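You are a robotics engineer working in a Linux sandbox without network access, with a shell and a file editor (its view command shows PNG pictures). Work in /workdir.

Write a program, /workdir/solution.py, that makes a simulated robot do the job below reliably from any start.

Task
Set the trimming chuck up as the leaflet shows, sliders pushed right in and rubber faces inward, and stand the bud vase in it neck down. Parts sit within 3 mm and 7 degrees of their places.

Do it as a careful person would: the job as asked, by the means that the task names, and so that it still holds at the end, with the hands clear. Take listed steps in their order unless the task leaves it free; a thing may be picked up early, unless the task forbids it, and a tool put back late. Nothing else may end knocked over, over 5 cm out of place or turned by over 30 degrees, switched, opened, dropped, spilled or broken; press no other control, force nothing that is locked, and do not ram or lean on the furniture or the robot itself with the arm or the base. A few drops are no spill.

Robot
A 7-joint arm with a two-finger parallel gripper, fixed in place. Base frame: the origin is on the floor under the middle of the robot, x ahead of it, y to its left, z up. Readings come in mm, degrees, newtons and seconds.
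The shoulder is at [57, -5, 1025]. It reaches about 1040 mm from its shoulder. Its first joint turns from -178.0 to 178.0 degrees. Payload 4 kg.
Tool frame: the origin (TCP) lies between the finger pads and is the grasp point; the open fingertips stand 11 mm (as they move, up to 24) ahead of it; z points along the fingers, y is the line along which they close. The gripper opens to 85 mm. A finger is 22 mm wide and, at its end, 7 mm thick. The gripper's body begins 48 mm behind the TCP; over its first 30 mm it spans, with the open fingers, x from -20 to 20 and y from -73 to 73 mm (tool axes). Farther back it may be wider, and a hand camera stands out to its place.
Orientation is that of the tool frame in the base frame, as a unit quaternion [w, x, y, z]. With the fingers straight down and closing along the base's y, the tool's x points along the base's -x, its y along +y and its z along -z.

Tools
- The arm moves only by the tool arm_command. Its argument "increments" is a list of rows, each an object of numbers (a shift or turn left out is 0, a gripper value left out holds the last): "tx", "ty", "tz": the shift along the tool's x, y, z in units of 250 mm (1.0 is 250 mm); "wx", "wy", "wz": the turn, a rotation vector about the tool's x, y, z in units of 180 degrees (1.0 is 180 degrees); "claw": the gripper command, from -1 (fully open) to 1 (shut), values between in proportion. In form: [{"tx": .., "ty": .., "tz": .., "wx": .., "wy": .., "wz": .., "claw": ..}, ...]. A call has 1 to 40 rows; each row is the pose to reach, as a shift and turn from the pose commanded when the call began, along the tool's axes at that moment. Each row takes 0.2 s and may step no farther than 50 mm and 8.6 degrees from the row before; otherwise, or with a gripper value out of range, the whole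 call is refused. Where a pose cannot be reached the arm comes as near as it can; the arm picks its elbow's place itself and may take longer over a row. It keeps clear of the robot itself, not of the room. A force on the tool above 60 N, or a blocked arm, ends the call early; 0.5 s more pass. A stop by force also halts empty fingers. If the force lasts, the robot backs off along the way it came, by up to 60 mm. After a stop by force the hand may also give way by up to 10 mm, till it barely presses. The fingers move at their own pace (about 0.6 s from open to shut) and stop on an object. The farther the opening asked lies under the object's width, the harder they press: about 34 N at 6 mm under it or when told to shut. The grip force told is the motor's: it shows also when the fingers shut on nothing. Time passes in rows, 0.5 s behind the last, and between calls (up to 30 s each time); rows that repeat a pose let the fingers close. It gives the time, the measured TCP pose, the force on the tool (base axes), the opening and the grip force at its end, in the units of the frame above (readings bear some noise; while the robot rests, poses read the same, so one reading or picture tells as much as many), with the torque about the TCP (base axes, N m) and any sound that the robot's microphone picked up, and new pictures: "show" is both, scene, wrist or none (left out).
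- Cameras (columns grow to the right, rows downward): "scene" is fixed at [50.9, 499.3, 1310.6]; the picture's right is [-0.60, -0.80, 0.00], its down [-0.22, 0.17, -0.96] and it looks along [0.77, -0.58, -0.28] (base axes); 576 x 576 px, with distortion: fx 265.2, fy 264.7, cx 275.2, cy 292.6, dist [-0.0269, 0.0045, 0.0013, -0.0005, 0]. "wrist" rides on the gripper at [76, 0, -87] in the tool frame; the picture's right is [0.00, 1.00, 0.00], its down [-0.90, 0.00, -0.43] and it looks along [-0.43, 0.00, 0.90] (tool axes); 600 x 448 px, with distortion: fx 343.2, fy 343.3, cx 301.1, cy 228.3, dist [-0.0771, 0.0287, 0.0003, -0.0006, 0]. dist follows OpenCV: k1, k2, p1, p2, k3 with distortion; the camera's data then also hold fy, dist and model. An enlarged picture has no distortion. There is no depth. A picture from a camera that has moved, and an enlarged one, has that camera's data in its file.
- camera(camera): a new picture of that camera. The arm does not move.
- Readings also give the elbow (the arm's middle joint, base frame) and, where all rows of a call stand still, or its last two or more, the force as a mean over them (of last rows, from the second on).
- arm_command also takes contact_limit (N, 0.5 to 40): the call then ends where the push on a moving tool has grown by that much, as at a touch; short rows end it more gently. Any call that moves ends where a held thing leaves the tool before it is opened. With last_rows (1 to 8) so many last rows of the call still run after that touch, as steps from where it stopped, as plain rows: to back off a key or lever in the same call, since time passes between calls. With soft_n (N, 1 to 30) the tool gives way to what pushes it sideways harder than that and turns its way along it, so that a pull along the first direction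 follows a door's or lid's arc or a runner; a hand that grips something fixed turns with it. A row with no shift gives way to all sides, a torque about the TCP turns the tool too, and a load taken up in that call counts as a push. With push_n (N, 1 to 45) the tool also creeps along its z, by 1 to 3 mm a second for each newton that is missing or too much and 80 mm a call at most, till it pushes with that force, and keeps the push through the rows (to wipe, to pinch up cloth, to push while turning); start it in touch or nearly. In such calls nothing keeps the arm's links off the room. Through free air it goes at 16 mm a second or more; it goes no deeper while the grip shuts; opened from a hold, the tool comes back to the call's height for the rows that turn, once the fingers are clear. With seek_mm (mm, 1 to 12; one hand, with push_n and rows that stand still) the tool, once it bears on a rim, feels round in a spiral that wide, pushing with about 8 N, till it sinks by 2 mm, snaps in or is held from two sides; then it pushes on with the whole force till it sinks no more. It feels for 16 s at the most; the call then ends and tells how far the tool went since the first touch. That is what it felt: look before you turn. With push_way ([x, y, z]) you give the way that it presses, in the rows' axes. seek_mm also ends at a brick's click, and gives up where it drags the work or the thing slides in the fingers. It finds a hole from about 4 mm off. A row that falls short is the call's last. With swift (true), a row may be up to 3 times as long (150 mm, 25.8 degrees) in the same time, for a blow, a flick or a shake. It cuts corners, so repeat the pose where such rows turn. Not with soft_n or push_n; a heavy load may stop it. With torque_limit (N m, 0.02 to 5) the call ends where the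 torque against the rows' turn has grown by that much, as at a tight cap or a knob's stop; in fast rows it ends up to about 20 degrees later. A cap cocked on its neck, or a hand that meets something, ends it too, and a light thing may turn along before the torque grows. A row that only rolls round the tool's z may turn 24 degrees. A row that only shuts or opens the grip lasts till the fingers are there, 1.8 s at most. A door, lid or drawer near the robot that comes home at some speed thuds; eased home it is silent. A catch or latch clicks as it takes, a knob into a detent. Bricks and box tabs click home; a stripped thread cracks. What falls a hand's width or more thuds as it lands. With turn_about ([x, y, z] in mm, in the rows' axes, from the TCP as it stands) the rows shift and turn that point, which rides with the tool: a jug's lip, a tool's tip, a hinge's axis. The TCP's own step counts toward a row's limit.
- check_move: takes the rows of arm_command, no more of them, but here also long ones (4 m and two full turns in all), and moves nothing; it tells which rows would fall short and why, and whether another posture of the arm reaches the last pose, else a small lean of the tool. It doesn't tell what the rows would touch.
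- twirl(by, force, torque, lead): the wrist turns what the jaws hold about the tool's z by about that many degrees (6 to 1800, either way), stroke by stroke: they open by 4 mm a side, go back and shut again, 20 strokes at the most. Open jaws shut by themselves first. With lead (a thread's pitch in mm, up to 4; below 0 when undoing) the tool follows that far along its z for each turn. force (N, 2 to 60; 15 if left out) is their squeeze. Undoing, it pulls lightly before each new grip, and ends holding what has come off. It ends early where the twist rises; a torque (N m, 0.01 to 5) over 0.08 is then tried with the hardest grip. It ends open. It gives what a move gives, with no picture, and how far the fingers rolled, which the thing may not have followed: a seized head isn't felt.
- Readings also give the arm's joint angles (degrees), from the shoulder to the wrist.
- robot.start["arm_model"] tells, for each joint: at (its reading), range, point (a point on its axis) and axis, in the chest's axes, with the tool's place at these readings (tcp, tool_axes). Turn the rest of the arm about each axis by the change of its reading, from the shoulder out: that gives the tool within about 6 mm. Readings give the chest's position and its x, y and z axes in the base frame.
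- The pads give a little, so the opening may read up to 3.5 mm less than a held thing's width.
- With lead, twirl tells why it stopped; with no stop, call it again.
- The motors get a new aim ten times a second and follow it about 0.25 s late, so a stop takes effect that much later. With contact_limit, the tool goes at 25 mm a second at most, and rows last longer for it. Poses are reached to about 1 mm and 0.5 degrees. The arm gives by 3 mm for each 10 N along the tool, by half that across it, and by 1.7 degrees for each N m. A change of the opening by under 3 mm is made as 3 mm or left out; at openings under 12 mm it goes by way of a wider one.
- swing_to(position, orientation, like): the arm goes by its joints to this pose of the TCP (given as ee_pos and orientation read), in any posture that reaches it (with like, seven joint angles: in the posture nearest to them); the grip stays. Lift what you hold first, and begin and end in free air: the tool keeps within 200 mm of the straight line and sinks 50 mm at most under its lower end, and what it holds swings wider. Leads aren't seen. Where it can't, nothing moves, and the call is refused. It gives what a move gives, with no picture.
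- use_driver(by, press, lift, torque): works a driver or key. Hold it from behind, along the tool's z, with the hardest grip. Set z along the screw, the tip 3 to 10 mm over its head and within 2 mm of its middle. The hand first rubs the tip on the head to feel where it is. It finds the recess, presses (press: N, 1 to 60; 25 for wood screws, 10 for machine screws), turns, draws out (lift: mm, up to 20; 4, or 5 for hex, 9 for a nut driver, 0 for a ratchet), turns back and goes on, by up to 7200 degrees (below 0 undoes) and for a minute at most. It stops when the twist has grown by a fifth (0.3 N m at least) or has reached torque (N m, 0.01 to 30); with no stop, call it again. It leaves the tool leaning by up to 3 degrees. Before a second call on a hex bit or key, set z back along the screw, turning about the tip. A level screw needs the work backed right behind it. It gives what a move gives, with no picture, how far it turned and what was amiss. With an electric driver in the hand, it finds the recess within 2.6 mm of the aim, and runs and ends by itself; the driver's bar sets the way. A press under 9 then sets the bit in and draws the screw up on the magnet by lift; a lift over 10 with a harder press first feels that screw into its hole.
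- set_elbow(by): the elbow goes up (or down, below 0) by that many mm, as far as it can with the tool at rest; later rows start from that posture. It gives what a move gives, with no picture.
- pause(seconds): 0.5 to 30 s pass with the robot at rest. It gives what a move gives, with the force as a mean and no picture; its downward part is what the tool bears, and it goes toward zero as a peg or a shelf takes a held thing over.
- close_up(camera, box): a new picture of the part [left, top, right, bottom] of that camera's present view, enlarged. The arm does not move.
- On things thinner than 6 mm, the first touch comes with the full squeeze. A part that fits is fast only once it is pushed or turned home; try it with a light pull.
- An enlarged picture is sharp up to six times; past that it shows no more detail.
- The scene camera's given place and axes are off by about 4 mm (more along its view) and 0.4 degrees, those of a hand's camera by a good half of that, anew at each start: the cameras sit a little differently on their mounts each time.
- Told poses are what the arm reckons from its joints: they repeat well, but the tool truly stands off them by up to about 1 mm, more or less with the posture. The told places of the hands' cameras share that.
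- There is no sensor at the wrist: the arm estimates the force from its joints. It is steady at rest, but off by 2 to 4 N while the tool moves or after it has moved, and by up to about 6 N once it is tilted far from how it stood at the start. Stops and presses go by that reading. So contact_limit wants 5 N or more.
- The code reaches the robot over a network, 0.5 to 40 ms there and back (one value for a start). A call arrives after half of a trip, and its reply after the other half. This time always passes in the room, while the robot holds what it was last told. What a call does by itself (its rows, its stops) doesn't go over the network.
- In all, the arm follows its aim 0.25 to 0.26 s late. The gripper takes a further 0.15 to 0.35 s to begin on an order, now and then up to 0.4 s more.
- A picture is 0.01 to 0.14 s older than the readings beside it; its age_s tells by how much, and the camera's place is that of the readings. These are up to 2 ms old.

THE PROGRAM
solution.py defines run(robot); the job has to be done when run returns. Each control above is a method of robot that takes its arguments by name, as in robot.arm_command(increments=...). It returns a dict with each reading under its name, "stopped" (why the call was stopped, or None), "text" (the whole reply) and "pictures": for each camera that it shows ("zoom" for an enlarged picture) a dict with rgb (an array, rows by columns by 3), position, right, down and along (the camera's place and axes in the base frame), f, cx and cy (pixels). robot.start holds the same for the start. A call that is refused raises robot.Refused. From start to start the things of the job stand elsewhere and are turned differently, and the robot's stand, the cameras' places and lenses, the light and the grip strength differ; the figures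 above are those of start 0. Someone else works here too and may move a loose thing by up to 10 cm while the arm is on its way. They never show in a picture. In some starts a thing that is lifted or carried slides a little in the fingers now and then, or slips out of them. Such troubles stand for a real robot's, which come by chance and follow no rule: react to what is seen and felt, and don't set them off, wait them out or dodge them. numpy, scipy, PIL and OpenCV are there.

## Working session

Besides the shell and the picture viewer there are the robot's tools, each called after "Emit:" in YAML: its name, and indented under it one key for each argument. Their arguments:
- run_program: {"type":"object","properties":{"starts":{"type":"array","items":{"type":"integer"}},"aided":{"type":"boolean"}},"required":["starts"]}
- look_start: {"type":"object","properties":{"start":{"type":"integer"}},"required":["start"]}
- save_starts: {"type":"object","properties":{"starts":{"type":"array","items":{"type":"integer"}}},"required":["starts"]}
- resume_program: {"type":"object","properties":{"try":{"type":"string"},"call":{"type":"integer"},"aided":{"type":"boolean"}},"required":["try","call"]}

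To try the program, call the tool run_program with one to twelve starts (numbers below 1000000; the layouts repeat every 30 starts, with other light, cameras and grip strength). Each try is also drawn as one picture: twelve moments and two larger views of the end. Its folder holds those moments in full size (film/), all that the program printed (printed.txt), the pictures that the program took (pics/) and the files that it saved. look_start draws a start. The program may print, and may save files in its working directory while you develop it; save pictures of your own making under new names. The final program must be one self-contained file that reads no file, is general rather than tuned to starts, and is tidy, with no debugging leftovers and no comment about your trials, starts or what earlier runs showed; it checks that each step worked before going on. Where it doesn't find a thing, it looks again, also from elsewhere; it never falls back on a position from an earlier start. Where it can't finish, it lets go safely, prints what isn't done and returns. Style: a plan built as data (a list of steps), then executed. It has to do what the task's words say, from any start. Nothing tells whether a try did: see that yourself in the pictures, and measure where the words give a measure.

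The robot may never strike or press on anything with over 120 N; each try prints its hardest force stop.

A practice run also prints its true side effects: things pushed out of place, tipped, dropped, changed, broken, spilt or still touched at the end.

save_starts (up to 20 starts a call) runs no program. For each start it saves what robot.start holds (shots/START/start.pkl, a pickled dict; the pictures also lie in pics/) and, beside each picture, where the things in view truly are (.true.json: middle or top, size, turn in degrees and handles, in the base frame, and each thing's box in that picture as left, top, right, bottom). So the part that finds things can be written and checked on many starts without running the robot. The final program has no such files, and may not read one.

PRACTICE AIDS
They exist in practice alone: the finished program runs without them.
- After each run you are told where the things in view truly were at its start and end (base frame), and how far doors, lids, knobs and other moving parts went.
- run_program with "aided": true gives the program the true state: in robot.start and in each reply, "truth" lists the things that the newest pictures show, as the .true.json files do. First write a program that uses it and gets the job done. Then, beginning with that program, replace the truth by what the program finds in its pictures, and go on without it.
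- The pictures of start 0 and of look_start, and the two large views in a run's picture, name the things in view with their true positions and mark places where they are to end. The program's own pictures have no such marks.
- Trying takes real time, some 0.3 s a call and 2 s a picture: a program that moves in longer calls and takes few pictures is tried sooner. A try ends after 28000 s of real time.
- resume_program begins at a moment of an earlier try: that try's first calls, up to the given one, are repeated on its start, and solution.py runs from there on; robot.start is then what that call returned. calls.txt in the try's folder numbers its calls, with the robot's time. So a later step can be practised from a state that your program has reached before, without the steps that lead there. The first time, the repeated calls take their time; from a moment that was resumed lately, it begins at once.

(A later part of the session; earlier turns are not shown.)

```bash
cd /workdir/dev/src; cat 8_job*
```

```text
# ------------------------------------------------------------------------------------------ job

SURVEY_HEIGHT = 1120.0
ELBOW_UP = [0, 20, 0, 70, 0, 90, 0]
# Bearing, distance and pitch of the hand for pictures of the whole bench.
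SURVEY = [(-14, 470, 20), (-14, 540, 35), (12, 540, 35), (12, 470, 20), (38, 470, 20), (38, 540, 35)]
WIDER_SURVEY = [(62, 540, 35), (62, 470, 20), (25, 600, 42), (0, 600, 42), (0, 420, 8), (-38, 470, 20), (-38, 540, 35)]
# Yaw and lean of the hand for pictures of one thing.
PLATE_VIEWS, BLOCK_VIEWS = [(0, 35), (90, 0), (0, -15), (-90, 0)], [(0, 30)]
NUDGES = [(0, 0), (0, 0), (0, 0.9), (0, -0.9), (1.4, 0), (-1.4, 0), (0, 1.8), (0, -1.8)]
PARTS = {SLIDER: 3, ROD: 3, JAW: 3, VASE: 1}
# How far a part in its place may be shifted and turned; a jaw sags inward on its rod.
PLAY = {SLIDER: (3, 0.5, 0.3, 0.2, 0.3, 1), ROD: (0.3, 0.3, 0.3, 0.7, 0.7, 1), JAW: (1.5, 1.5, 0.3, 0.7, 0.5, 1),
        VASE: (2, 2, 0.5, 0.5, 0.5, 0.01)}
JAW_SAG = turn(y=-4.5)
CHUCK = np.vstack([PLATE.corners, box(-60, 60, -60, 60, 0, 115)])


class Job:
    """What is known of the bench, and the actions on it."""

    def __init__(self, robot):
        self.arm = Arm(robot)
        self.plate = self.block = self.ground = self.bare = None
        self.first_views = []   # the bench before any work
        self.loose = []         # parts that lie about
        self.fitted = {}        # (shape, slot): pose on the plate, in the plate's frame
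        self.held = None        # the part in the fingers, with its pose in the tool frame
        self.grasp = None       # how it was meant to be held
        self.width = 0          # and how wide it is there

    # what is where

    @property
    def level(self):
        return self.plate.pose[2, 3]

    def on_plate(self, shape, pose):
        return Thing(shape, self.plate.pose @ pose)

    def assembly(self):
        return [self.on_plate(shape, pose) for (shape, _), pose in self.fitted.items()]

    def things(self, without=None):
        known = [self.plate] + [self.block] * (self.block is not None) + self.assembly() + self.loose
        return [t for t in known if without is None or t.shape is not without.shape or norm(t.middle - without.middle) > 1]

    def space(self, without=None):
        return Space(self.ground, self.things(without))

    def carried(self):
        return Thing(self.held.shape, self.arm.pose @ self.held.pose)

    def in_place(self, shape, slot):
        return (shape, slot) in self.fitted and seated(shape, slot, self.fitted[shape, slot])

    def place_for(self, shape, slot):
        """Where to lower a part: a slider into its slot's mouth, a jaw onto its rod as that leans."""
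        if shape is SLIDER:
            return seat(SLIDER, slot) @ shift(SLOT_MOUTH - SLOT_HOME)
        if shape is JAW:
            off = apply(self.fitted[ROD, slot], (0, 0, 70)) - apply(seat(ROD, slot), (0, 0, 70))
            return shift(*off[:2]) @ seat(JAW, slot)
        return seat(shape, slot)

    # moving

    def travel(self, goal):
        if self.ground is None:
            return self.arm.follow([within_reach(pose) for pose in between(self.arm.aim, goal) + [goal]])
        load = np.zeros((0, 3))
        if self.held:
            load = apply(self.held.pose, np.vstack([self.held.shape.corners, self.held.shape.points[::4]]))
        self.arm.follow(self.space().route(self.arm.aim, goal, self.arm.gap, load))
        self.check_hold()

    def rise(self, height):
        self.arm.follow([within_reach(pose) for pose in between(self.arm.aim, shift(z=height) @ self.arm.aim, 30)])

    def check_hold(self):
        if self.held and self.arm.gap < self.width - 4:
            raise Trouble(f'the {self.held.shape.name} is no longer in the fingers')

    # looking

    def sweep(self, stations):
        views = []
        for bearing, distance, pitch in stations:
            self.travel(turn(z=bearing) @ shift(distance, 0, SURVEY_HEIGHT) @ DOWN @ turn(y=pitch))
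            views.append(self.arm.picture())
        return views

    def views_of(self, points, stations):
        """Enlarged pictures of these points from several sides."""
        views, middle, space = [], (points.min(0) + points.max(0)) / 2, self.space()
        for yaw, lean in stations:
            leans = sorted(range(-20, 60, 5), key=lambda other: abs(other - lean))
            poses = (looking_at(middle, 330, yaw, other) for other in leans)
            pose = next((pose for pose in poses if space.site_cost(pose, 70, 0) < np.inf), None)
            if pose is not None:
                self.travel(pose)
                views.append(self.arm.close_up(points))
        return views

    def map_obstacles(self, views):
        """Notes the heights of what is not part of the job; gives the region where parts may lie."""
        self.bare, top = table_top(views, self.plate)
        leaflets = leaflet_heights(views, self.level, top)
        others = other_heights(views, self.level, top, self.things())
        self.ground = np.float32(self.level) + np.where(leaflets > 0, leaflets, others)
        return top & (leaflets == 0) & (norm(CELL_PLACES - self.plate.middle[:2], axis=2) < 480)

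    def survey(self):
        """Finds the plate, what is on it, the loose parts and the obstacles."""
        known = self.plate
        self.arm.grip(85)
        self.arm.keep_elbow_up()
        views = self.sweep(SURVEY)
        if known is None:
            self.arm.camera.balance(views)
        levels = range(660, 821, 10) if known is None else [self.level]
        plate = find_plate(views, levels)
        if plate is None:
            views += self.sweep(WIDER_SURVEY)
            plate = find_plate(views, levels)
        if plate is None:
            raise Trouble('the chuck plate is not in sight')
        outward = (plate.middle - SHOULDER if known is None else known.pose[:3, 0])
        self.plate = Thing(PLATE, max((plate.pose @ like for like in PLATE.likes), key=lambda pose: pose[:3, 0] @ outward))
        self.map_obstacles(views)
        close = self.views_of(apply(self.plate.pose, CHUCK), PLATE_VIEWS)
        for _ in range(3 if known is None else 0):
            self.plate = calibrate(views + close, self.plate)
        self.inspect(close)
        if not self.gather(views, close):
            views += self.sweep(WIDER_SURVEY)
            self.gather(views, close)
        self.first_views = self.first_views or views + close
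        self.map_obstacles(views)
        trace('survey', self.level, *self.things())

    def gather(self, views, close):
        """Finds the loose parts; tells whether all that are needed were found."""
        self.loose, self.block = [], None
        region = self.map_obstacles(views)

        def missing(shape):
            return max(0, PARTS[shape] - sum(thing.shape is shape for thing in self.things()))

        self.block = next(iter(find_standing(views, BLOCK, 1, self.level, region, self.things())), None)
        if self.block and missing(ROD):
            near = self.views_of(apply(self.block.pose, box(-65, 65, -30, 30, 0, 80)), BLOCK_VIEWS) or views
            self.block = refine(near, self.block, (3, 1.5))
            rods = [Thing(ROD, self.block.pose @ hole) for hole in BLOCK_HOLES]
            trace('rods', np.array([10 * support(near, ROD, rod.pose, [self.block]) for rod in rods]))
            self.loose = [rod for rod in rods if support(near, ROD, rod.pose, [self.block]) > 0.6]
        for shape in filter(missing, (SLIDER, JAW, VASE)):
            self.loose += find_standing(views, shape, missing(shape), self.level, region, self.things())
        for view in views + close:
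            view.compare(self.first_views, self.level + PLATE_TOP)
        for shape in filter(missing, (VASE, JAW, SLIDER, ROD)):
            for thing in find_fallen(views + close, shape, missing(shape), self.plate, region, self.things()):
                pose = inv(self.plate.pose) @ thing.pose
                slot = next((slot for slot in range(PARTS[shape]) if seated(shape, slot, pose)), None)
                if slot is None:
                    self.loose.append(thing)
                else:
                    self.fitted[shape, slot] = seat(shape, slot)
        return not any(map(missing, PARTS))

    def measure(self, views, shape, slot):
        """Fits a part to its place, a slider anywhere along its slot; gives a score and its pose on the plate."""
        pose, others = seat(shape, slot) @ (JAW_SAG if shape is JAW else np.eye(4)), [self.plate] + self.assembly()
        others += [self.on_plate(SLIDER, seat(SLIDER, slot))] * (shape is ROD)
        ignored = screens(views, others)
        if shape is SLIDER:
            pose = max((pose @ shift(x) for x in range(0, 56, 2)),
                       key=lambda pose: overlap(views, self.on_plate(SLIDER_HEAD, pose), ignored))
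        thing = self.on_plate(shape, pose)
        thing = refine(views, thing, (2.5, 1.5, 1), others, PLAY[shape], thing.pose)
        if shape is SLIDER:
            ignored = [screen | (view.cover([thing]) > view.cover([Thing(SLIDER_HEAD, thing.pose)]))
                       for view, screen in zip(views, ignored)]
        score = support(views, ROD, thing.pose, others) if shape is ROD else likeness(views, thing, others, ignored)
        return score, inv(self.plate.pose) @ thing.pose

    def inspect(self, views):
        """Finds out, from the top down, which parts are on the plate."""
        self.plate, expected, self.fitted = refine(views, self.plate, (4, 2, 1), self.assembly()), self.fitted, {}
        for shape, slot in [(VASE, 0)] + list(product((JAW, ROD, SLIDER), range(3))):
            score, pose = self.measure(views, shape, slot)
            trace('inspect', shape.name, slot, score, apply(inv(seat(shape, slot)) @ pose, shape.middle) - shape.middle, rotvec(inv(seat(shape, slot)) @ pose)) if score > 0.35 else 0
            if score > (0.48 if (shape, slot) in expected else 0.62):
                self.fitted[shape, slot] = pose
            elif (JAW, slot) in self.fitted:
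                self.fitted[shape, slot] = seat(shape, slot)

    def look_again(self, thing):
        """A close look at a part before it is taken; gives it as it lies now."""
        shape, others = thing.shape, [o for o in self.things(thing) if norm(o.middle - thing.middle) < 150]
        in_block = shape is ROD and self.block is not None and thing.upright and norm(thing.middle - self.block.middle) < 60
        around = apply(self.block.pose, BLOCK.corners) if in_block else thing.middle + box(*(-1, 1) * 3) * (shape.radius * 0.6 + 8)
        views = [self.arm.close_up(np.vstack([around, apply(thing.pose, shape.corners)]))]
        if in_block:
            block = refine(views, self.block, (5, 3, 1.5, 1), [o for o in self.loose if o.shape is ROD])
            thing = Thing(ROD, block.pose @ inv(self.block.pose) @ thing.pose)
            thing = refine(views, thing, (1, 0.7), [block], (0.3, 0.3, 0.01, 0.01, 0.01, 0.5))
            score = min(support(views, ROD, thing.pose, [block]), overlap(views, block))
        else:
            thing = refine(views, thing, (4, 2, 1, 0.7), others, (5, 5, 0.3, 0.05, 0.05, 10))
            score = support(views, ROD, thing.pose, others) if shape is ROD else likeness(views, thing, others)
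        trace('look', score, thing)
        if score < 0.55:
            raise Trouble(f'the {shape.name} is not where it was seen')
        return thing

    def look_at_hold(self, lifted=True):
        """Finds how the part sits in the fingers: off to a side when just gripped, maybe slid down once lifted."""
        start, tool = self.carried(), self.arm.pose
        views = [self.arm.close_up(np.vstack([apply(shift(z=up) @ start.pose, start.shape.corners) for up in (3, -8)]))]
        level = np.cross(tool[:3, 1], (0, 0, 1))
        level /= norm(level)
        pivot = frame(np.c_[level, tool[:3, 1], np.cross(level, tool[:3, 1])], apply(tool, (0, 0, 12)))
        for swing in (1, 0.1):      # a tilt too small to be sure of counts as none
            spread = (0.2, 1, 4, 0.1, swing, 0.2) if lifted else (1.5, 1.5, 0.05, 0.1, 0.1, 0.2)
            fits = [refine(views, Thing(start.shape, shift(z=-down) @ start.pose), (3, 1.5, 0.7), (), spread, pivot)
                    for down in ((0, 3, 6, 9, 12) if lifted else (0,))]
            scores = [support(views, fit.shape, fit.pose) - 0.01 * norm(fit.middle - start.middle) for fit in fits]
            best = fits[np.argmax(scores)]
            if not lifted or apart(best.pose, start.pose)[1] > 1.5:
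                break
        trace('hold' if lifted else 'ref', max(scores), (best.middle - start.middle) @ pivot[:3, :3], rotvec(inv(tool) @ best.pose @ inv(self.held.pose))[1], best)
        if max(scores) < 0.45:
            raise Trouble(f'the {start.shape.name} does not sit well in the fingers')
        self.held = Thing(start.shape, inv(tool) @ best.pose)

    def look_at_plate(self):
        """Measures the plate from where the hand is; gives the picture."""
        others = self.assembly() + ([self.carried()] if self.held else [])
        views = [self.arm.close_up(apply(self.plate.pose, CHUCK))]
        plate = refine(views, self.plate, (4, 2, 1), others, (5, 5, 0.3, 0.01, 0.01, 3))
        score = support(views, PLATE, plate.pose, others)
        trace('plate', score, plate.middle - self.plate.middle, rotvec(inv(self.plate.pose) @ plate.pose)[2])
        if score < 0.5:
            raise Trouble('the plate is not where it was seen')
        self.plate = plate
        return views

    def confirm(self, shape, slot):
        """Checks that the part just let go is in its place: from here, and if in doubt from all sides."""
        self.fitted.pop((shape, slot), None)
        score, pose = self.measure(self.look_at_plate(), shape, slot)
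        trace('confirm', slot, score, apply(inv(seat(shape, slot)) @ pose, shape.middle) - shape.middle, rotvec(inv(seat(shape, slot)) @ pose), self.on_plate(shape, pose))
        if score > 0.62 and seated(shape, slot, pose):
            self.fitted[shape, slot] = pose
        else:
            self.inspect(self.views_of(apply(self.plate.pose, CHUCK), PLATE_VIEWS))
        if not self.in_place(shape, slot):
            raise Trouble(f'the {shape.name} is not seen in its place')

    # choosing

    def parks(self, shape):
        """The poses in which a part may be set down on the table; a held one also as it is now turned."""
        spot = self.space().parking(shape, self.bare, self.level, self.plate.middle)
        rests = shape.rests + ([shape.laid(frame(self.carried().pose[:3, :3]))] if self.held else [])
        return [Thing(shape, spot @ yaw @ rest) for rest in rests for yaw in yaws(12)]

    def placing_costs(self, goal, grasps):
        space = self.space()
        costs = space.sites(goal, grasps, VASE_HOVER if goal.shape is VASE else PLACE_HOVER)[0]
        if goal.shape is SLIDER:
            home = Thing(SLIDER, goal.pose @ shift(SLOT_HOME - SLOT_MOUTH))
            costs = np.maximum(costs, space.sites(home, grasps, PLACE_HOVER)[0])
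        return costs

    def choose(self, goal):
        """The best way to bring one of the loose parts to the goal, if need be by way of the table."""
        shape, space = goal.shape, self.space()
        grasps, parts = grasps_of(shape), [thing for thing in self.loose if thing.shape is shape]
        if not parts:
            raise Trouble(f'no loose {shape.name} is in sight')
        parts = [part for part in parts if norm((part.middle - self.plate.middle)[:2]) < PLATE_RADIUS + 10] or parts
        own = np.array([grasp.cost for grasp in grasps])
        picks = [self.space(part).sites(part, grasps, PICK_HOVER) for part in parts]
        taking = np.array([costs for costs, _ in picks]) + own
        direct = onward = self.placing_costs(goal, grasps)
        parks, parking = [], np.zeros((0, len(grasps)))
        if (taking + direct).min() > 6:
            parks = self.parks(shape)
            sites = np.array([space.sites(park, grasps, PICK_HOVER)[0] for park in parks])
            for _ in range(3):
                parking = sites + (sites + own + onward).min(1, keepdims=True) + 2
                onward = np.minimum(direct, parking.min(0))
        if (taking + onward).min() == np.inf:
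            return self.way_out(parts)
        part, grasp = np.unravel_index((taking + onward).argmin(), taking.shape)
        park = parks[parking[:, grasp].argmin()] if onward[grasp] < direct[grasp] else None
        trace('choose', parts[part].middle, 'cost', taking[part, grasp], onward[grasp], 'width', grasps[grasp].width, 'lean', np.degrees(np.arccos(np.clip(-grasps[grasp].pose[2, 2], -1, 1))), park and park.middle)
        return Move(Thing(shape, picks[part][1][grasp]), grasps[grasp], park is None, park)

    def way_out(self, parts):
        """A way to bring a hemmed-in part into the open."""
        best = np.inf, None
        for part in parts:
            space = self.space(part)
            for grasp in rough_grasps(part):
                cost = grasp.cost + space.site_cost(part.pose @ grasp.pose, grasp.width, PICK_HOVER)
                if cost < best[0]:
                    best = cost, Move(part, grasp, False)
        if best[1] is None:
            raise Trouble(f'no {parts[0].shape.name} can be reached')
        trace('way out', best[0], best[1].grasp.width, best[1].grasp.cost)
        return best[1]

    def pose_for(self, goals, hover):
        """Of the goals for the held part, and their like poses, the one that suits the hand best."""
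        space, grasp = self.space(), self.grasp
        options = [(goal.pose @ like, 2.0 * (not goal.upright)) for goal in goals for like in goal.shape.likes]
        for room in (FINGER_ROOM, 0, -20):
            costs = [cost + space.site_cost(pose @ grasp.pose, grasp.width, hover, room)
                     + 0.002 * apart(pose @ grasp.pose, self.arm.aim)[1] for pose, cost in options]
            if min(costs) < np.inf:
                return options[np.argmin(costs)][0]
        raise Trouble(f'the {self.held.shape.name} cannot be set down with this grip')

    # handling

    def take(self, thing, grasp):
        """Grips a part, after a close look at it."""
        arm, shape = self.arm, thing.shape
        arm.grip(grasp.width + OPENING)
        self.travel(shift(z=PICK_HOVER) @ thing.pose @ grasp.pose)
        hand = self.look_again(thing).pose @ grasp.pose
        arm.go(shift(z=PICK_HOVER - 10) @ hand)
        for _ in range(2):
            if arm.aim[2, 3] > hand[2, 3] + 1:
                arm.feel((0, 0, hand[2, 3] - arm.aim[2, 3]), 7)
        if arm.aim[2, 3] > hand[2, 3] + 3:
            raise Trouble(f'the fingers met something on their way to the {shape.name}')
        arm.grip(0)
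        trace('gripped', arm.gap, arm.pose[:3, 3] - hand[:3, 3])
        if not min(shape.holds[0][1], grasp.width) - 3.5 < arm.gap < grasp.width + 3.5:
            raise Trouble(f'the fingers missed the {shape.name}')
        self.loose = [other for other in self.loose if other in self.things(thing)]
        slip = (hand[:3, 3] - arm.pose[:3, 3]) @ hand[:3, :3] * (1, 0, 1)
        self.held, self.grasp, self.width = Thing(shape, shift(*slip) @ inv(grasp.pose)), grasp, round(arm.gap)

    def lower(self, pose):
        """Lowers the held part to a pose, till it bears; tells whether it got there."""
        hand = pose @ inv(self.held.pose)
        self.arm.go(shift(z=self.arm.aim[2, 3] - hand[2, 3] - 4) @ hand)
        touched = self.arm.feel((0, 0, hand[2, 3] - 14 - self.arm.aim[2, 3]), 7)
        self.check_hold()
        trace('lowered', touched, self.arm.pose[:3, 3] - hand[:3, 3])
        return touched and abs(self.arm.pose[2, 3] - hand[2, 3]) < 7

    def let_go(self):
        self.arm.grip(self.width + OPENING)
        self.held = None
        self.rise(PICK_HOVER)

    def set_aside(self, park=None):
        """Sets the held part down on the table."""
        shape = self.held.shape
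        pose = self.pose_for([park] if park else self.parks(shape), PICK_HOVER)
        self.travel(shift(z=PLACE_HOVER) @ pose @ inv(self.held.pose))
        if not self.arm.feel((0, 0, -PLACE_HOVER - 20), 7):
            raise Trouble(f'the {shape.name} does not bear on the table')
        self.loose.append(Thing(shape, pose))
        self.let_go()

    def fetch(self, shape, place):
        """Takes a part so that it can go to a place on the plate."""
        for _ in range(4):
            move = self.choose(self.on_plate(shape, place))
            self.take(move.thing, move.grasp)
            if move.direct:
                self.look_at_hold(lifted=False)
            self.rise(PICK_HOVER)
            self.check_hold()
            if move.direct:
                return
            self.set_aside(move.park)
        raise Trouble(f'no good grip on the {shape.name} was found')

    def insert(self, place):
        """Lowers the held part to a place on the plate, looking anew whenever it sticks."""
        shape = self.held.shape
        hover = shift(z=VASE_HOVER if shape is VASE else PLACE_HOVER)
        like = inv(self.plate.pose @ place) @ self.pose_for([self.on_plate(shape, place)], hover[2, 3])
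        self.travel(hover @ self.plate.pose @ place @ like @ inv(self.held.pose))
        for nudge in NUDGES:
            for _ in range(3):
                self.look_at_plate()
                self.look_at_hold()
                above = hover @ self.plate.pose @ place @ like @ inv(self.held.pose)
                if max(apart(above, self.arm.aim)) < 5:
                    break
                self.arm.go(above)
            if self.lower(self.plate.pose @ place @ shift(*nudge) @ like):
                return
            self.rise(above[2, 3] - self.arm.aim[2, 3])
        raise Trouble(f'the {shape.name} does not go into its place')

    def push_home(self, slot):
        """Pushes the held slider along its slot till it meets the hub."""
        home = self.plate.pose @ seat(SLIDER, slot)
        outward = home[:3, 0]

        def way_left():
            return (self.carried().middle - home[:3, 3]) @ outward

        for easing in ((0, 0, 1.0), (3, 0.7, 0.5), (3, -1.4, 0.5), (3, 0.7, -1.5)):
            self.arm.go(shift(*home[:3, :3] @ easing) @ self.arm.aim)
            self.arm.feel(-outward * (way_left() + 6), 8)
            trace('pushed', way_left())
            if way_left() < 3:
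                break
        strained = (self.arm.pose[:3, 3] - self.arm.aim[:3, 3]) @ outward
        self.arm.go(shift(*outward * (strained - 1)) @ self.arm.aim)

    def shove(self, slot):
        """Pushes a slider that is already in its slot right in, with the shut fingers."""
        slider, space = self.on_plate(SLIDER, self.fitted[SLIDER, slot]), self.space()
        way = self.on_plate(SLIDER, seat(SLIDER, slot)).middle - slider.middle
        hands = [slider.pose @ pose for pose in shoves()]
        costs = [space.site_cost(hand, 0, PICK_HOVER) + strain(shift(*way) @ hand) for hand in hands]
        if min(costs) == np.inf:
            raise Trouble('the slider cannot be reached in its slot')
        trace('shove', min(costs), way)
        self.arm.grip(0)
        self.travel(shift(z=PICK_HOVER) @ hands[np.argmin(costs)])
        if self.arm.feel((0, 0, -PICK_HOVER), 7):
            raise Trouble('the fingers met something on their way behind the slider')
        self.arm.feel(-slider.pose[:3, 0] * (norm(way) + 28), 8)
        self.arm.go(shift(*slider.pose[:3, 0] * 8) @ self.arm.aim)
        self.rise(PICK_HOVER)

    def free_hand(self):
        """Sets down what is still held, and lifts the hand clear."""
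        arm = self.arm
        if self.plate is None:
            self.rise(SURVEY_HEIGHT - arm.aim[2, 3])
            return arm.swing(shift(480, 0, SURVEY_HEIGHT) @ DOWN, ELBOW_UP)
        if self.held and arm.gap < self.width - 4:
            self.held = None
        if not self.held and arm.gap > 3:
            arm.grip(arm.gap + 8)
        self.rise(np.clip(self.level + 240 - arm.aim[2, 3], 0, PICK_HOVER))
        if self.held:
            self.set_aside()

    # the steps

    def slide_in(self, shape, slot):
        """Lowers a slider into its slot's mouth and pushes it right in."""
        if (shape, slot) in self.fitted:
            return self.shove(slot)
        self.fetch(shape, self.place_for(shape, slot))
        self.insert(self.place_for(shape, slot))
        self.push_home(slot)
        self.let_go()

    def set_on(self, shape, slot):
        """Lowers a part into its place from above; one that sits there badly is taken off first."""
        if (shape, slot) in self.fitted:
            self.loose.append(self.on_plate(shape, self.fitted.pop((shape, slot))))
        self.fetch(shape, self.place_for(shape, slot))
        self.insert(self.place_for(shape, slot))
        self.let_go()


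# ----------------------------------------------------------------------------------------- plan

class Step(NamedTuple):
    words: str
    action: Callable
    part: Shape
    slot: int


PLAN = [
    *(Step(f'push slider {slot + 1} right in', Job.slide_in, SLIDER, slot) for slot in range(3)),
    *(Step(f'stand a rod in slider {slot + 1}', Job.set_on, ROD, slot) for slot in range(3)),
    *(Step(f'put a jaw on rod {slot + 1}, rubber face inward', Job.set_on, JAW, slot) for slot in range(3)),
    Step('stand the vase neck down between the jaws', Job.set_on, VASE, 0),
]
ROUNDS = 10         # each trouble starts a new round, with a new look at the whole bench


def pending(job):
    return [step for step in PLAN if not job.in_place(step.part, step.slot)]


def work(job):
    """Looks at the bench, does the steps that are open, checking each, and looks at the result."""
    job.free_hand()
    job.survey()
    for step in pending(job):
        trace('STEP', step.words)
        job.arm.keep_elbow_up()
        step.action(job, step.part, step.slot)
        job.confirm(step.part, step.slot)
    job.arm.grip(85)
    job.inspect(job.views_of(apply(job.plate.pose, CHUCK), PLATE_VIEWS))
    if pending(job):
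        raise Trouble('not all parts are seen in their places')


def run(robot):
    job = Job(robot)
    for _ in range(ROUNDS):
        try:
            work(job)
            print('Done: the chuck is set up and the vase stands in it.')
            return
        except (Trouble, robot.Refused) as trouble:
            print(f'Trouble: {trouble}.')
            trace('TROUBLE', trouble)
    try:
        job.free_hand()
    except (Trouble, robot.Refused) as trouble:
        print(f'The hand could not be freed: {trouble}.')
    print('Not done:', '; '.join(step.words for step in pending(job)))
```

```bash
cd /workdir/dev; cat ed.py log.py f2.py f1.py ev.py show.py calls.py t.py rp.py; ls ../runs/020_start0; cat ../runs/020_start0/trace.txt | head -80; nproc
```

```text
import glob
def sub(old,new,count=1):
    fs=[f for f in glob.glob('/workdir/dev/src/[1-9]_*.py') if old in open(f).read()]
    assert len(fs)==1,(len(fs),old[:80]); s=open(fs[0]).read(); assert count!=1 or s.count(old)==1,(s.count(old),old[:80])
    open(fs[0],'w').write(s.replace(old,new))
def fn(name,new):
    """Replaces a function or method."""
    import re
    hit=[]
    for f in glob.glob('/workdir/dev/src/[1-9]_*.py'):
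        s=open(f).read()
        for m in re.finditer(r'^( *)def %s\('%name,s,re.M): hit.append((f,s,m))
    assert len(hit)==1,(name,len(hit)); f,s,m=hit[0]; ind=len(m[1])
    lines=s[m.start():].split('\n'); n=1
    while n<len(lines) and (not lines[n].strip() or len(lines[n])-len(lines[n].lstrip())>ind): n+=1
    while not lines[n-1].strip(): n-=1
    rest='\n'.join(lines[n:])
    open(f,'w').write(s[:m.start()]+(new.strip('\n')+'\n'+rest if new else rest.lstrip('\n')))

# ---- development wrapper (not part of the final program)
import pickle as _pk, traceback as _tb
_TR = []
def trace(*a):
    def f(x):
        if isinstance(x, Thing):
            name = {PLATE: 'chuck plate', SLIDER: 'chuck slider', ROD: 'square rod', JAW: 'chuck jaw', BLOCK: 'rod block', VASE: 'upturned bud vase'}[x.shape]
            T = [o for o in _ROBOT.truth if o['name'] == name]
            tilt = np.degrees(np.arccos(min(1, abs(x.pose[2, 2]))))
            if not T: return '%s@%s' % (name.split()[-1], f(x.middle))
            o = min(T, key=lambda o: norm(o['centre'] - x.middle))
            return '%s-true%s t%.0f/%.0f' % (name.split()[-1], f(x.middle - o['centre']), tilt, o['tilt'])
        if isinstance(x, np.ndarray): return '[' + ' '.join('%.1f' % v for v in x.ravel()) + ']'
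        return '%.2f' % x if isinstance(x, (float, np.floating)) else str(x)
    if not _TR: _TR.append(open('trace.txt', 'w'))
    _TR[0].write('%3d ' % _ROBOT.n + ' '.join(map(f, a)) + '\n'); _TR[0].flush()
class _Log:
    n = -1
    def __init__(s, robot):
        s._r = robot; s.start = robot.start; s.Refused = robot.Refused; s.f = open('log.pkl', 'wb'); s.last = robot.start
        s._put('start', {}, robot.start)
    def _put(s, name, kw, r):
        r = dict(r); s.last = r; s.n += 1
        if r.get('truth') or not s.n: s.truth = r.get('truth') or []
        if r.get('pictures'):
            r['pictures'] = {k: {**p, 'rgb': cv2.imencode('.png', p['rgb'])[1]} for k, p in r['pictures'].items()}
        _pk.dump((name, kw, r), s.f); s.f.flush()
    def __getattr__(s, name):
        def call(**kw):
            r = getattr(s._r, name)(**kw); s._put(name, kw, r); return r
        return call
_run = run
def run(robot):
    global _ROBOT
    _ROBOT = _Log(robot)
    _run(_ROBOT)
from f1 import *
# every re-survey of a run
for run in sys.argv[1:]:
    d='/workdir/runs/'+run; calls=[int(l.split()[0]) for l in open(d+'/trace.txt') if 'TROUBLE' in l and 'practice' in l]
    print('==',run); job,W=resurvey(d,calls)
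from rp import *
def resurvey(d,after):
    """The job as after a later survey that began after that call."""
    V,cam,T=load(d); L=readlog(d)
    class R: start=L[0][2]
    job=Job(R); job.arm.camera=cam; job.arm.grip=lambda g:None; job.arm.keep_elbow_up=lambda:None
    def feed(W):
        n=[0]; W=list(W); wide=[v for v in W[:20] if not v.zoom]
        def sweep(st): n[0]+=1; return wide[:6] if n[0]==1 else (wide[6:13] if len(wide)>=13 else [])
        job.sweep=sweep; job.views_of=lambda p,st:W[6:10] if len(st)>1 else [W[10]]*W[10].zoom
        def tr(*a): sol.trace0(*[terr(x,W[:12]) if isinstance(x,Thing) else x for x in a])
        sol.trace=tr
    sol.VERB=False; feed(V); job.survey(); sol.VERB=True
    W=V
    for a in after:
        W=[v for v in V if v.call>a]; W=W[[v.zoom for v in W].index(False):]; feed(W); t0=time.time(); job.survey(); print('   time %.0f'%(time.time()-t0),[(k[0].name,k[1]) for k in job.fitted])
    return job,W
sol.trace0=sol.trace
def terr(x,W):
    T=[o for v in W for o in v.truth or [] if NAMES.get(o['name']) is x.shape]; tilt=np.degrees(np.arccos(np.clip(x.pose[2,2],-1,1)))
    if not T: return '%s@%s'%(x.shape.name,x.middle.round())
    o=min(T,key=lambda o:norm(o['centre']-x.middle)); return '%s%.1f t%.0f/%d'%(x.shape.name[0],norm(x.middle-o['centre']),tilt,o['tilt'])
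if __name__=='__main__':
    job,W=resurvey(glob.glob('/workdir/runs/'+sys.argv[1])[0],list(map(int,sys.argv[2:])))
    ims=[cv2.resize(draw(v,job.things()[1:]),(400,299)) for v in W[6:9]]+[cv2.resize(v.masks['steel'].astype(np.uint8)*255,(400,299))[:,:,None].repeat(3,2) for v in (W[2],W[6],W[7])]
    cv2.imwrite('/workdir/pics/a.png',np.vstack([np.hstack(ims[:3]),np.hstack(ims[3:])]))
from t import *
# final true errors of aided runs, relative to the plate
for d in sorted(sum((glob.glob('/workdir/runs/'+a+'*') for a in sys.argv[1:]),[]),key=lambda d:(d.split('_start')[0],int(d.split('start')[1]))):
    T=[]
    with open(d+'/log.pkl','rb') as f:
        R=[]
        while True:
            try: R.append(pickle.load(f)[2].get('truth'))
            except EOFError: break
    for t in [t for t in R if t][::-1][:8]:
        for o in t:
            if o['name'] in NAMES and not any(q['name']==o['name'] and norm(np.subtract(q['centre'],o['centre']))<9 for q in T): T.append(o)
    pl=[o for o in T if o['name']=='chuck plate'][0]; P=shift(*pl['centre'][:2],740)@turn(z=pl['yaw']+30); out=[]; worst=0
    for s in (SLIDER,ROD,JAW,VASE):
        for k in range(1 if s is VASE else 3):
            g=P@seat(s,k); m=apply(g,s.middle); c=[o for o in T if NAMES[o['name']] is s]
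            if not c: out.append('?'); continue
            o=min(c,key=lambda o:norm(o['centre']-m)); per={SLIDER:180,ROD:90,JAW:360,VASE:1e-9}[s]
            yaw=(o['yaw']-heading(g[:,0])+per/2)%per-per/2
            out.append('%s%.1f/%d%s'%(s.name[0],norm(o['centre']-m),o['tilt'],'y%.0f'%yaw if abs(yaw)>1.5 else ''))
    print(os.path.basename(d),len(R),*out,'| troubles',open(d+'/trace.txt').read().count('TROUBLE'))
from t import *
# show.py run scale cols calls...
d=glob.glob('/workdir/runs/'+sys.argv[1]+'*')[0]; sc=float(sys.argv[2]); cols=int(sys.argv[3]); L=readlog(d); ims=[]
for c in map(int,sys.argv[4:]):
    while not L[c][2].get('pictures'): c+=1
    p=list(L[c][2]['pictures'].values())[0]; im=cv2.resize(p['rgb'][:,:,::-1].copy(),None,fx=sc,fy=sc,interpolation=cv2.INTER_AREA)
    im=cv2.resize(im,(int(600*sc),int(448*sc))); cv2.putText(im,str(c),(4,16),0,.5,(0,0,255),2); ims.append(im)
while len(ims)%cols: ims.append(ims[0]*0)
cv2.imwrite('/workdir/pics/a.png',np.vstack([np.hstack(ims[i:i+cols]) for i in range(0,len(ims),cols)]))
from t import *
d=glob.glob('/workdir/runs/'+sys.argv[1])[0]; L=readlog(d)
for c in range(int(sys.argv[2]),int(sys.argv[3])+1):
    n,kw,r=L[c]
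    print(c,n,len(kw.get('increments',[])),{k:v for k,v in kw.items() if k!='increments'},[r.get(k) for k in('clock','ee_pos','ft_force','finger_gap','grasp_force','stopped')] if 'ee_pos' in r else '')
    if len(sys.argv)>4:
        for o in r.get('truth') or []:
            if sys.argv[4] in o['name']: print('      ',o['name'],o['centre'],o['yaw'],o['tilt'])
import sys,os,pickle,glob,time
sys.path.insert(0,os.path.dirname(os.path.abspath(__file__)))
import build
open('/workdir/dev/sol.py','w').write(build.source())
from sol import *
import sol
from mont import mont
np.set_printoptions(suppress=True,linewidth=200,precision=2,legacy='1.25')
def readlog(d):
    L=[]
    with open(d+'/log.pkl','rb') as f:
        while True:
            try: n,kw,r=pickle.load(f)
            except (EOFError,pickle.UnpicklingError): break
            for p in (r.get('pictures') or {}).values(): p['rgb']=cv2.imdecode(p['rgb'],1)
            L.append((n,kw,r))
    return L
def tool(r):
    w,x,y,z=r['orientation']; return frame(Rotation.from_quat([x,y,z,w]).as_matrix(),r['ee_pos'])
NAMES={'chuck plate':PLATE,'chuck slider':SLIDER,'square rod':ROD,'chuck jaw':JAW,'rod block':BLOCK,'upturned bud vase':VASE}
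def true_things(T):
    out=[]
    for o in T:
        s=NAMES.get(o['name'])
        if s: out.append(Thing(s,shift(*o['centre'][:2],o['foot_top_z'][0])@turn(z=o['yaw']+(30 if s is PLATE else 0))))
    return out
def load(d):
    L=readlog(d); r=L[0][2]; cam=Camera(inv(tool(r))@picture_pose(r['pictures']['wrist'])); V=[]; truth={}; last=r
    for i,(n,kw,r) in enumerate(L):
        if 'ee_pos' in r: last=r
        for o in r.get('truth') or []: truth[(o['name'],*(np.array(o['centre'])//1))]=o
        if n in('camera','close_up'):
            v=View(r['pictures']['wrist' if n=='camera' else 'zoom'],tool(last),last['finger_gap'],cam); v.call=i; v.zoom=n=='close_up'; v.truth=r.get('truth'); V.append(v)
    T=[]
    for o in truth.values():
        if not any(q['name']==o['name'] and norm(np.subtract(q['centre'],o['centre']))<4 for q in T): T.append(o)
    return V,cam,T
def bgr(v): return np.clip(v.rgb[:,:,::-1],0,255).astype(np.uint8).copy()
def draw(v,things,im=None,col=(255,0,255),sc=1):
    im=cv2.resize(bgr(v),None,fx=sc,fy=sc,interpolation=cv2.INTER_CUBIC) if im is None else im
    for t in things:
        P,_=v.visible(t.shape,t.pose,[o for o in things if o is not t])
        for u in v.project(apply(t.pose,P))[0]:
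            u=(u+.5)*sc-.5; cv2.circle(im,(int(round(u[0])),int(round(u[1]))),0 if sc==1 and not v.zoom else 1,col,-1)
    return im
def maskim(v):
    im=np.full(v.rgb.shape,90,np.uint8)
    for k,c in dict(dark=(0,0,0),green=(0,150,0),pale=(255,255,0),wood=(0,255,255),orange=(0,100,255),blue=(255,0,0)).items(): im[v.masks[k]]=c
    im[~v.open]=im[~v.open]//2+np.array([100,0,100],np.uint8)
    return im
SURV=sorted(glob.glob('/workdir/runs/014_*'))

def _trace(*a):
    def f(x):
        if isinstance(x, np.ndarray): return '[' + ' '.join('%.1f' % v for v in x.ravel()) + ']'
        return '%.2f' % x if isinstance(x, (float, np.floating)) else str(x)
    if sol.VERB: print('   ',*map(f,a))
sol.trace=_trace; sol.VERB=True
class End(Exception): pass
class Replay:
    """Gives back the logged pictures in order, with the readings that went with them."""
    class Refused(Exception): pass
    def __init__(s,d): s.L=readlog(d); s.start=s.L[0][2]; s.i=0; s.last=s.start
    def __getattr__(s,name):
        def call(**kw):
            if s.i+1>=len(s.L): raise End()
            if name in('camera','close_up'):
                while s.L[s.i+1][0] not in('camera','close_up'):
                    s.i+=1
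                    if s.i+1>=len(s.L): raise End()
            elif s.L[s.i+1][0] in('camera','close_up'): return s.last
            s.i+=1; r=s.L[s.i][2]
            if 'ee_pos' in r: s.last=r
            return r
        return call
def offline(d):
    """A Job that has surveyed, from the first ten logged pictures."""
    V,cam,T=load(d); L=readlog(d)
    class R: start=L[0][2]
    job=Job(R); job.arm.camera=cam; job.arm.grip=lambda g:None; n=[0]
    def sweep(st): n[0]+=1; return V[:6] if n[0]==1 else []
    job.sweep=sweep; job.plate_views=lambda:V[6:10]; job.survey(); job.wider=n[0]>1
    return job,V,T
from t import *
def calibrated(d):
    V,cam,T=load(d); cam.balance(V[:6]); L=readlog(d)
    pl=[t for t in true_things(V[7].truth or T) if t.shape is PLATE][0]; pl=calibrate(V[:10],calibrate(V[:10],pl))
    return {x.call:x for x in V},pl,L
def truth_at(v,shape): return [t for t in true_things(v.truth) if t.shape is shape]
calls.txt
film
film.png
log.pkl
pics
printed.txt
solution.py
trace.txt
 25 rods [9.6 9.1 9.4]
 25 survey 741.18 plate-true[0.8 -0.6 1.7] t0/0 block-true[-0.3 -0.3 1.2] t0/0 rod-true[0.2 -0.7 1.2] t0/0 rod-true[-0.3 -0.3 1.2] t0/0 rod-true[0.2 -0.9 1.2] t0/0 slider-true[0.6 -0.4 1.2] t0/0 slider-true[0.8 0.0 1.2] t0/0 slider-true[1.0 -0.7 1.2] t0/0 jaw-true[1.0 0.2 1.2] t0/0 jaw-true[1.9 0.1 1.2] t0/0 jaw-true[1.4 -0.5 1.2] t0/0 vase-true[-0.2 0.2 2.0] t0/0
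 25 STEP push slider 1 right in
 25 choose [649.8 336.0 759.2] cost 0.72 0.37 width 20 lean 15.00 None
 28 look 0.86 slider-true[-0.2 0.2 1.4] t0/0
 31 gripped 19.90 [0.2 0.1 0.0]
 32 ref 0.83 [0.5 0.2 0.0] 0.03 slider-true[-0.5 0.4 1.4] t0/0
 35 plate 0.67 [-0.7 -0.5 -0.1] -0.58
 36 hold 0.79 [-0.1 1.5 1.0] 0.02 slider-true[1.2 -0.5 1.7] t0/0
 38 lowered True [-0.4 0.2 0.8]
 43 plate 0.87 [1.2 0.3 0.3] 0.75
 43 confirm 0 0.84 [11.4 0.5 0.1] [-0.0 -0.1 -0.5] slider-true[1.5 -1.1 1.6] t0/0
 43 TROUBLE the slider is not seen in its place
 66 inspect slider 0 0.81 [11.4 0.8 0.2] [0.1 0.1 -0.0]
 68 rods [9.6 9.5 9.4]
 68 survey 741.31 plate-true[0.7 -0.8 1.8] t0/0 block-true[-0.3 -0.4 1.3] t0/0 slider-true[0.8 -1.1 1.7] t0/0 rod-true[0.2 -0.8 1.3] t0/0 rod-true[-0.3 -0.4 1.3] t0/0 rod-true[0.2 -1.0 1.3] t0/0 slider-true[1.4 -1.0 1.3] t0/0 slider-true[0.4 -0.4 1.3] t0/0 jaw-true[0.7 0.0 1.3] t0/0 jaw-true[1.7 -0.3 1.3] t0/0 jaw-true[1.3 -0.5 1.3] t0/0 vase-true[-0.4 0.1 1.9] t0/0
 68 STEP push slider 1 right in
 68 shove 1.47 [-5.0 -10.3 -0.2]
 75 plate 0.72 [0.3 0.2 -0.5] 0.14
 75 confirm 0 0.00 [-0.0 -0.0 0.0] [-0.0 -0.0 -0.0] slider-true[0.9 -1.1 1.0] t0/0
 75 TROUBLE the slider is not seen in its place
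 97 inspect slider 0 0.82 [0.4 0.8 0.5] [0.0 0.1 -0.7]
 99 rods [9.7 8.9 9.5]
 99 survey 740.85 plate-true[0.8 -1.0 1.3] t0/0 block-true[-0.4 -0.6 0.8] t0/0 slider-true[0.4 -0.8 1.5] t0/0 rod-true[0.1 -1.0 0.8] t0/0 rod-true[-0.4 -0.6 0.8] t0/0 rod-true[0.1 -1.2 0.8] t0/0 slider-true[0.6 -0.9 0.8] t0/0 slider-true[1.6 -0.8 0.8] t0/0 jaw-true[0.8 -0.2 0.8] t0/0 jaw-true[1.2 -0.5 0.8] t0/0 jaw-true[2.0 -0.4 0.8] t0/0 vase-true[-0.2 -0.0 1.7] t0/0
 99 STEP push slider 2 right in
 99 choose [627.6 278.1 758.8] cost 0.00 0.00 width 20 lean 0.00 None
102 look 0.74 slider-true[1.7 -0.8 0.9] t0/0
105 gripped 19.90 [0.4 0.1 0.5]
106 ref 0.84 [1.8 1.0 0.0] 0.02 slider-true[0.0 -0.7 0.9] t0/0
109 plate 0.92 [0.4 -0.5 -0.3] -0.08
110 hold 0.85 [-0.2 0.2 -0.1] 0.02 slider-true[0.4 -1.0 0.2] t0/0
112 lowered True [0.3 0.2 -0.1]
117 plate 0.82 [-0.2 0.4 0.1] 0.02
117 confirm 1 0.80 [38.8 -0.5 0.0] [-0.0 -0.0 1.4] slider-true[0.2 -1.3 0.9] t0/0
117 TROUBLE the slider is not seen in its place
140 inspect rod 0 0.39 [-0.5 0.8 0.0] [-1.4 -2.3 -1.2]
140 inspect slider 0 0.78 [0.4 0.7 0.4] [0.0 0.2 0.0]
140 inspect slider 1 0.78 [38.4 -0.9 0.1] [-0.4 -0.0 -0.3]
142 rods [9.4 9.4 9.2]
142 survey 740.64 plate-true[0.8 -0.7 1.1] t0/0 block-true[-0.5 -0.8 0.6] t0/0 slider-true[0.6 -0.6 1.2] t0/0 slider-true[0.4 -0.5 1.0] t0/0 rod-true[0.0 -1.2 0.6] t0/0 rod-true[-0.5 -0.8 0.6] t0/0 rod-true[0.0 -1.4 0.6] t0/0 slider-true[1.5 -1.4 0.6] t0/0 jaw-true[0.8 -0.4 0.6] t0/0 jaw-true[1.7 -0.9 0.6] t0/0 jaw-true[1.3 -0.8 0.6] t0/0 vase-true[-0.2 -0.1 1.5] t0/0
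142 STEP push slider 2 right in
142 shove 1.11 [38.4 -1.1 -0.2]
149 plate 0.87 [0.4 -0.3 -0.1] 0.21
149 confirm 1 0.77 [0.5 0.1 0.1] [0.0 0.0 -0.6] slider-true[0.7 -1.2 0.9] t0/0
149 STEP push slider 3 right in
149 choose [801.5 267.6 758.6] cost 1.10 0.75 width 20 lean 30.00 None
152 look 0.83 slider-true[1.1 -1.5 0.7] t0/0
155 gripped 19.90 [0.4 -0.1 -0.0]
156 ref 0.63 [-0.2 1.0 0.0] 0.00 slider-true[0.3 -1.2 0.7] t0/0
159 plate 0.80 [-1.1 2.3 -0.3] -0.20
160 hold 0.80 [-1.1 -0.9 1.6] 2.64 slider-true[0.4 -0.5 3.7] t3/1
162 lowered True [-0.3 -0.2 3.7]
164 pushed 2.51
168 plate 0.70 [0.4 -0.4 0.1] -0.55
168 confirm 2 0.78 [1.1 0.4 0.1] [-0.0 -0.1 0.0] slider-true[0.8 -0.8 0.6] t0/0
168 STEP stand a rod in slider 1
168 choose [591.0 -170.2 781.6] cost 0.38 0.37 width 10 lean 15.00 None
171 look 0.91 rod-true[0.4 -0.5 0.6] t0/0
174 gripped 10.00 [-0.3 0.5 -0.1]
175 ref 0.92 [0.9 0.0 0.0] 0.00 rod-true[-0.0 0.3 0.6] t0/0
179 TROUBLE practice drop of a rod
201 inspect rod 1 0.37 [-0.8 -0.3 -0.1] [0.8 -0.8 1.2]
201 inspect slider 0 0.79 [0.4 0.7 0.7] [0.0 0.3 -0.7]
201 inspect slider 1 0.81 [0.2 0.1 0.6] [-0.1 -0.0 -1.6]
201 inspect slider 2 0.81 [0.5 0.4 0.7] [-0.1 -0.3 -1.0]
203 rods [2.4 9.5 9.4]
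203 fallen rod [602.5 -155.0 754.3] 1.00 rod-true[23.5 -21.9 -35.7] t90/0 0.34 rod-true[17.9 -13.5 -16.6] t12/0
203 survey 740.34 plate-true[0.8 -0.9 0.8] t0/0 block-true[-0.1 -1.1 0.3] t0/0 slider-true[0.5 -0.8 1.3] t0/0 slider-true[0.6 -0.9 1.1] t0/0 slider-true[1.4 -1.7 1.3] t0/0 rod-true[-0.1 -1.1 0.3] t0/0 rod-true[0.3 -0.8 0.3] t0/0 jaw-true[0.8 -0.4 0.3] t0/0 jaw-true[1.3 -1.0 0.3] t0/0 jaw-true[1.8 -0.7 0.3] t0/0 vase-true[-0.7 -0.1 2.1] t0/0 rod-true[23.5 -21.9 -35.7] t90/0
203 STEP stand a rod in slider 1
203 choose [584.9 -135.1 781.3] cost 0.38 0.37 width 10 lean 15.00 None
206 look 0.94 rod-true[0.4 -0.6 0.3] t0/0
209 gripped 10.00 [-0.0 0.3 -0.4]
210 ref 0.90 [1.4 0.5 0.0] 0.01 rod-true[-0.3 0.8 0.3] t0/0
213 plate 0.82 [-0.9 0.0 -0.4] 0.09
214 hold 0.91 [-0.0 0.2 -1.6] 0.01 rod-true[-0.7 0.6 -0.9] t0/0
216 lowered True [-0.3 0.3 -1.3]
219 plate 0.86 [-0.2 0.2 -0.2] -0.01
219 confirm 0 0.87 [0.4 -0.5 -0.0] [0.5 -0.0 0.1] rod-true[-0.6 -0.2 -0.1] t1/0
219 STEP stand a rod in slider 2
219 choose [578.3 -99.8 781.3] cost 0.00 0.00 width 10 lean 0.00 None
2
```

```bash
cd /workdir; for d in runs/01[5-9]_*; do echo "== $d: $(grep -a TROUBLE $d/trace.txt | cut -c1-90 | tr '\n' ';')"; done; python3 dev/f2.py 020_start0 020_start16 2>&1 | grep -v inspect | cut -c1-220
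```

```text
== runs/015_start0: 167 TROUBLE the rod does not go into its place;
== runs/016_start0: 
== runs/016_start1:  54 TROUBLE the slider is not seen in its place; 82 TROUBLE the slider is not where it was seen;110 TROUBLE the slider is not where it was seen;138 TROUBLE the slider is not where it was seen;
== runs/016_start2: 
== runs/016_start3: 
== runs/017_start10: 
== runs/017_start11: 162 TROUBLE the jaw is not seen in its place;
== runs/017_start12: 
== runs/017_start13: 
== runs/017_start4: 
== runs/017_start5: 
== runs/017_start6: 155 TROUBLE stopped in row 12: the held thing left the tool; the commanded pose is now the;
== runs/017_start7:  34 TROUBLE stopped in row 16: the held thing left the tool; the commanded pose is now the; 83 TROUBLE stopped in row 8: the held thing left the tool; the commanded pose is now the ;172 TROUBLE the slider does not go into its place;265 TROUBLE the slider does not go into its place;
== runs/017_start8:  31 TROUBLE the fingers missed the slider;169 TROUBLE stopped in row 6: the held thing left the tool; the commanded pose is now the ;
== runs/017_start9: 
== runs/018_start14: 
== runs/018_start15: 186 TROUBLE the vase cannot be set down with this grip;
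== runs/018_start16: 170 TROUBLE the jaw cannot be set down with this grip;171 TROUBLE the jaw cannot be set down with this grip;172 TROUBLE the jaw cannot be set down with this grip;173 TROUBLE the jaw cannot be set down with this grip;174 TROUBLE the jaw cannot be set down with this grip;175 TROUBLE the jaw cannot be set down with this grip;176 TROUBLE the jaw cannot be set down with this grip;177 TROUBLE the jaw cannot be set down with this grip;178 TROUBLE the jaw cannot be set down with this grip;179 TROUBLE the jaw cannot be set down with this grip;
== runs/018_start28:  53 TROUBLE stopped in row 1: the held thing left the tool; the commanded pose is now the ;209 TROUBLE the jaw is not where it was seen;
== runs/018_start29: 136 TROUBLE the fingers missed the jaw;
== runs/018_start7:  44 TROUBLE the slider is not seen in its place;109 TROUBLE stopped in row 9: the held thing left the tool; the commanded pose is now the ;256 TROUBLE the vase cannot be set down with this grip;
== runs/019_start16: 
== runs/019_start17: 
== runs/019_start18:  33 TROUBLE stopped in row 2: the held thing left the tool; the commanded pose is now the ;218 TROUBLE stopped in row 2: the held thing left the tool; the commanded pose is now the ;
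== runs/019_start19: 
== runs/019_start20:  28 TROUBLE the slider is not where it was seen;236 TROUBLE not all parts are seen in their places;259 TROUBLE the slider cannot be reached in its slot;282 TROUBLE the slider cannot be reached in its slot;305 TROUBLE the slider cannot be reached in its slot;328 TROUBLE the slider cannot be reached in its slot;351 TROUBLE the slider cannot be reached in its slot;374 TROUBLE the slider cannot be reached in its slot;397 TROUBLE the slider cannot be reached in its slot;420 TROUBLE the slider cannot be reached in its slot;
== runs/019_start21: 
== runs/019_start22: 
== runs/019_start23: 
== runs/019_start24:  66 TROUBLE the slider is not where it was seen;
== runs/019_start25: 
== runs/019_start26: 
== runs/019_start27: 149 TROUBLE the jaw is not where it was seen;
== 020_start0
    rods [2.5 9.5 9.4]
    fallen rod [667.5 77.5 763.2] 0.31 r154.3 t0/0 0.38 r152.4 t7/0
    fallen rod [750.0 125.0 763.2] 0.34 r227.0 t0/0 0.45 r227.0 t171/0
    fallen rod [760.0 30.0 755.2] 0.28 r165.0 t90/0 0.37 r162.5 t27/0
    fallen rod [757.5 180.0 763.2] 0.34 r258.6 t90/0 0.45 r275.7 t155/0
    rods [2.5 9.5 9.4]
    fallen rod [667.5 77.5 763.2] 0.31 r154.3 t0/0 0.38 r152.4 t7/0
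    fallen rod [750.0 125.0 763.2] 0.34 r227.0 t0/0 0.45 r227.0 t171/0
    fallen rod [760.0 30.0 755.2] 0.28 r165.0 t90/0 0.37 r162.5 t27/0
    fallen rod [757.5 180.0 763.2] 0.34 r258.6 t90/0 0.45 r275.7 t155/0
    survey 741.17 p2.1 t0/0 b1.6 t0/0 s2.2 t0/0 s2.1 t0/0 s2.9 t0/0 r1.6 t0/0 r1.4 t0/0 j1.4 t0/0 j2.1 t0/0 j1.9 t0/0 v2.2 t0/0
   time 14 [('slider', 0), ('slider', 1), ('slider', 2)]
    rods [2.3 2.2 4.8]
    fallen rod [652.5 67.5 763.2] 0.66 r1.1 t0/0 0.48 r39.4 t98/0
    fallen rod [755.0 120.0 763.2] 0.37 r46.4 t90/0 0.41 r52.2 t91/0
    fallen rod [767.5 80.0 771.2] 0.40 r83.5 t90/0 0.50 r83.7 t58/0
    fallen rod [757.5 180.0 763.2] 0.35 r34.4 t90/0 0.43 r45.8 t21/0
    fallen rod [755.0 25.0 763.2] 0  0.32 r121.8 t19/0
    rods [4.8 2.2 2.3]
    fallen rod [1040.0 392.5 859.2] 0.39 r407.4 t0/0 0.58 r377.2 t79/0
    fallen rod [652.5 65.0 763.2] 0.66 r1.1 t0/0 0.44 r35.5 t97/0
    fallen rod [887.5 -215.0 867.2] 0  0.46 r294.7 t116/0
    fallen rod [850.0 392.5 867.2] 0.46 r277.5 t0/0 0.47 r261.9 t71/0
    fallen rod [1087.5 327.5 819.2] 0  0 
    survey 741.16 p2.1 t0/0 b1.7 t0/0 r1.4 t1/0 s1.6 t0/0 s2.1 t0/0 s2.7 t0/0 j1.4 t0/0 j1.5 t0/0 j1.4 t0/0 v1.6 t0/0 r1.1 t0/0
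   time 13 [('rod', 0), ('slider', 0), ('slider', 1), ('slider', 2)]
== 020_start16
    rods [2.3 9.8 9.9]
    fallen rod [635.0 60.0 746.2] 0.72 r1.7 t90/90 0.68 r4.6 t91/90
    fallen rod [757.5 282.5 754.2] 0.32 r229.1 t90/90 0.44 r249.9 t27/90
    fallen rod [750.0 225.0 762.2] 0.32 r207.6 t0/90 0.33 r201.8 t16/90
    fallen rod [667.5 180.0 762.2] 0.18 r134.3 t0/90 0.25 r113.3 t23/90
    survey 740.22 p1.6 t0/0 b2.1 t0/0 s1.9 t0/0 s1.8 t0/0 s1.4 t0/0 r2.1 t0/0 r2.0 t0/0 j1.7 t0/0 j1.0 t0/0 j1.0 t0/0 v1.4 t0/0 r1.7 t90/90
   time 8 [('slider', 0), ('slider', 1), ('slider', 2)]
    rods [2.3 4.1 2.5]
    fallen rod [645.0 172.5 762.2] 0.62 r1.4 t0/0 0.44 r46.8 t20/0
    fallen rod [640.0 57.5 746.2] 0.71 r1.6 t90/90 0.68 r2.9 t90/90
    fallen rod [762.5 282.5 754.2] 0.33 r35.3 t90/0 0.40 r62.4 t19/0
    fallen rod [750.0 225.0 762.2] 0.29 r32.5 t90/0 0.41 r49.7 t32/0
    fallen rod [757.5 175.0 778.2] 0.31 r88.1 t90/0 0.41 r90.3 t28/0
    survey 740.21 p1.5 t0/0 b1.4 t0/0 r1.5 t0/0 s1.8 t1/0 s1.7 t0/0 s1.4 t0/0 j1.5 t0/0 j0.8 t0/0 j0.4 t0/0 v1.0 t0/0 r1.6 t90/90 r1.4 t0/0
   time 9 [('rod', 0), ('slider', 0), ('slider', 1), ('slider', 2)]
```

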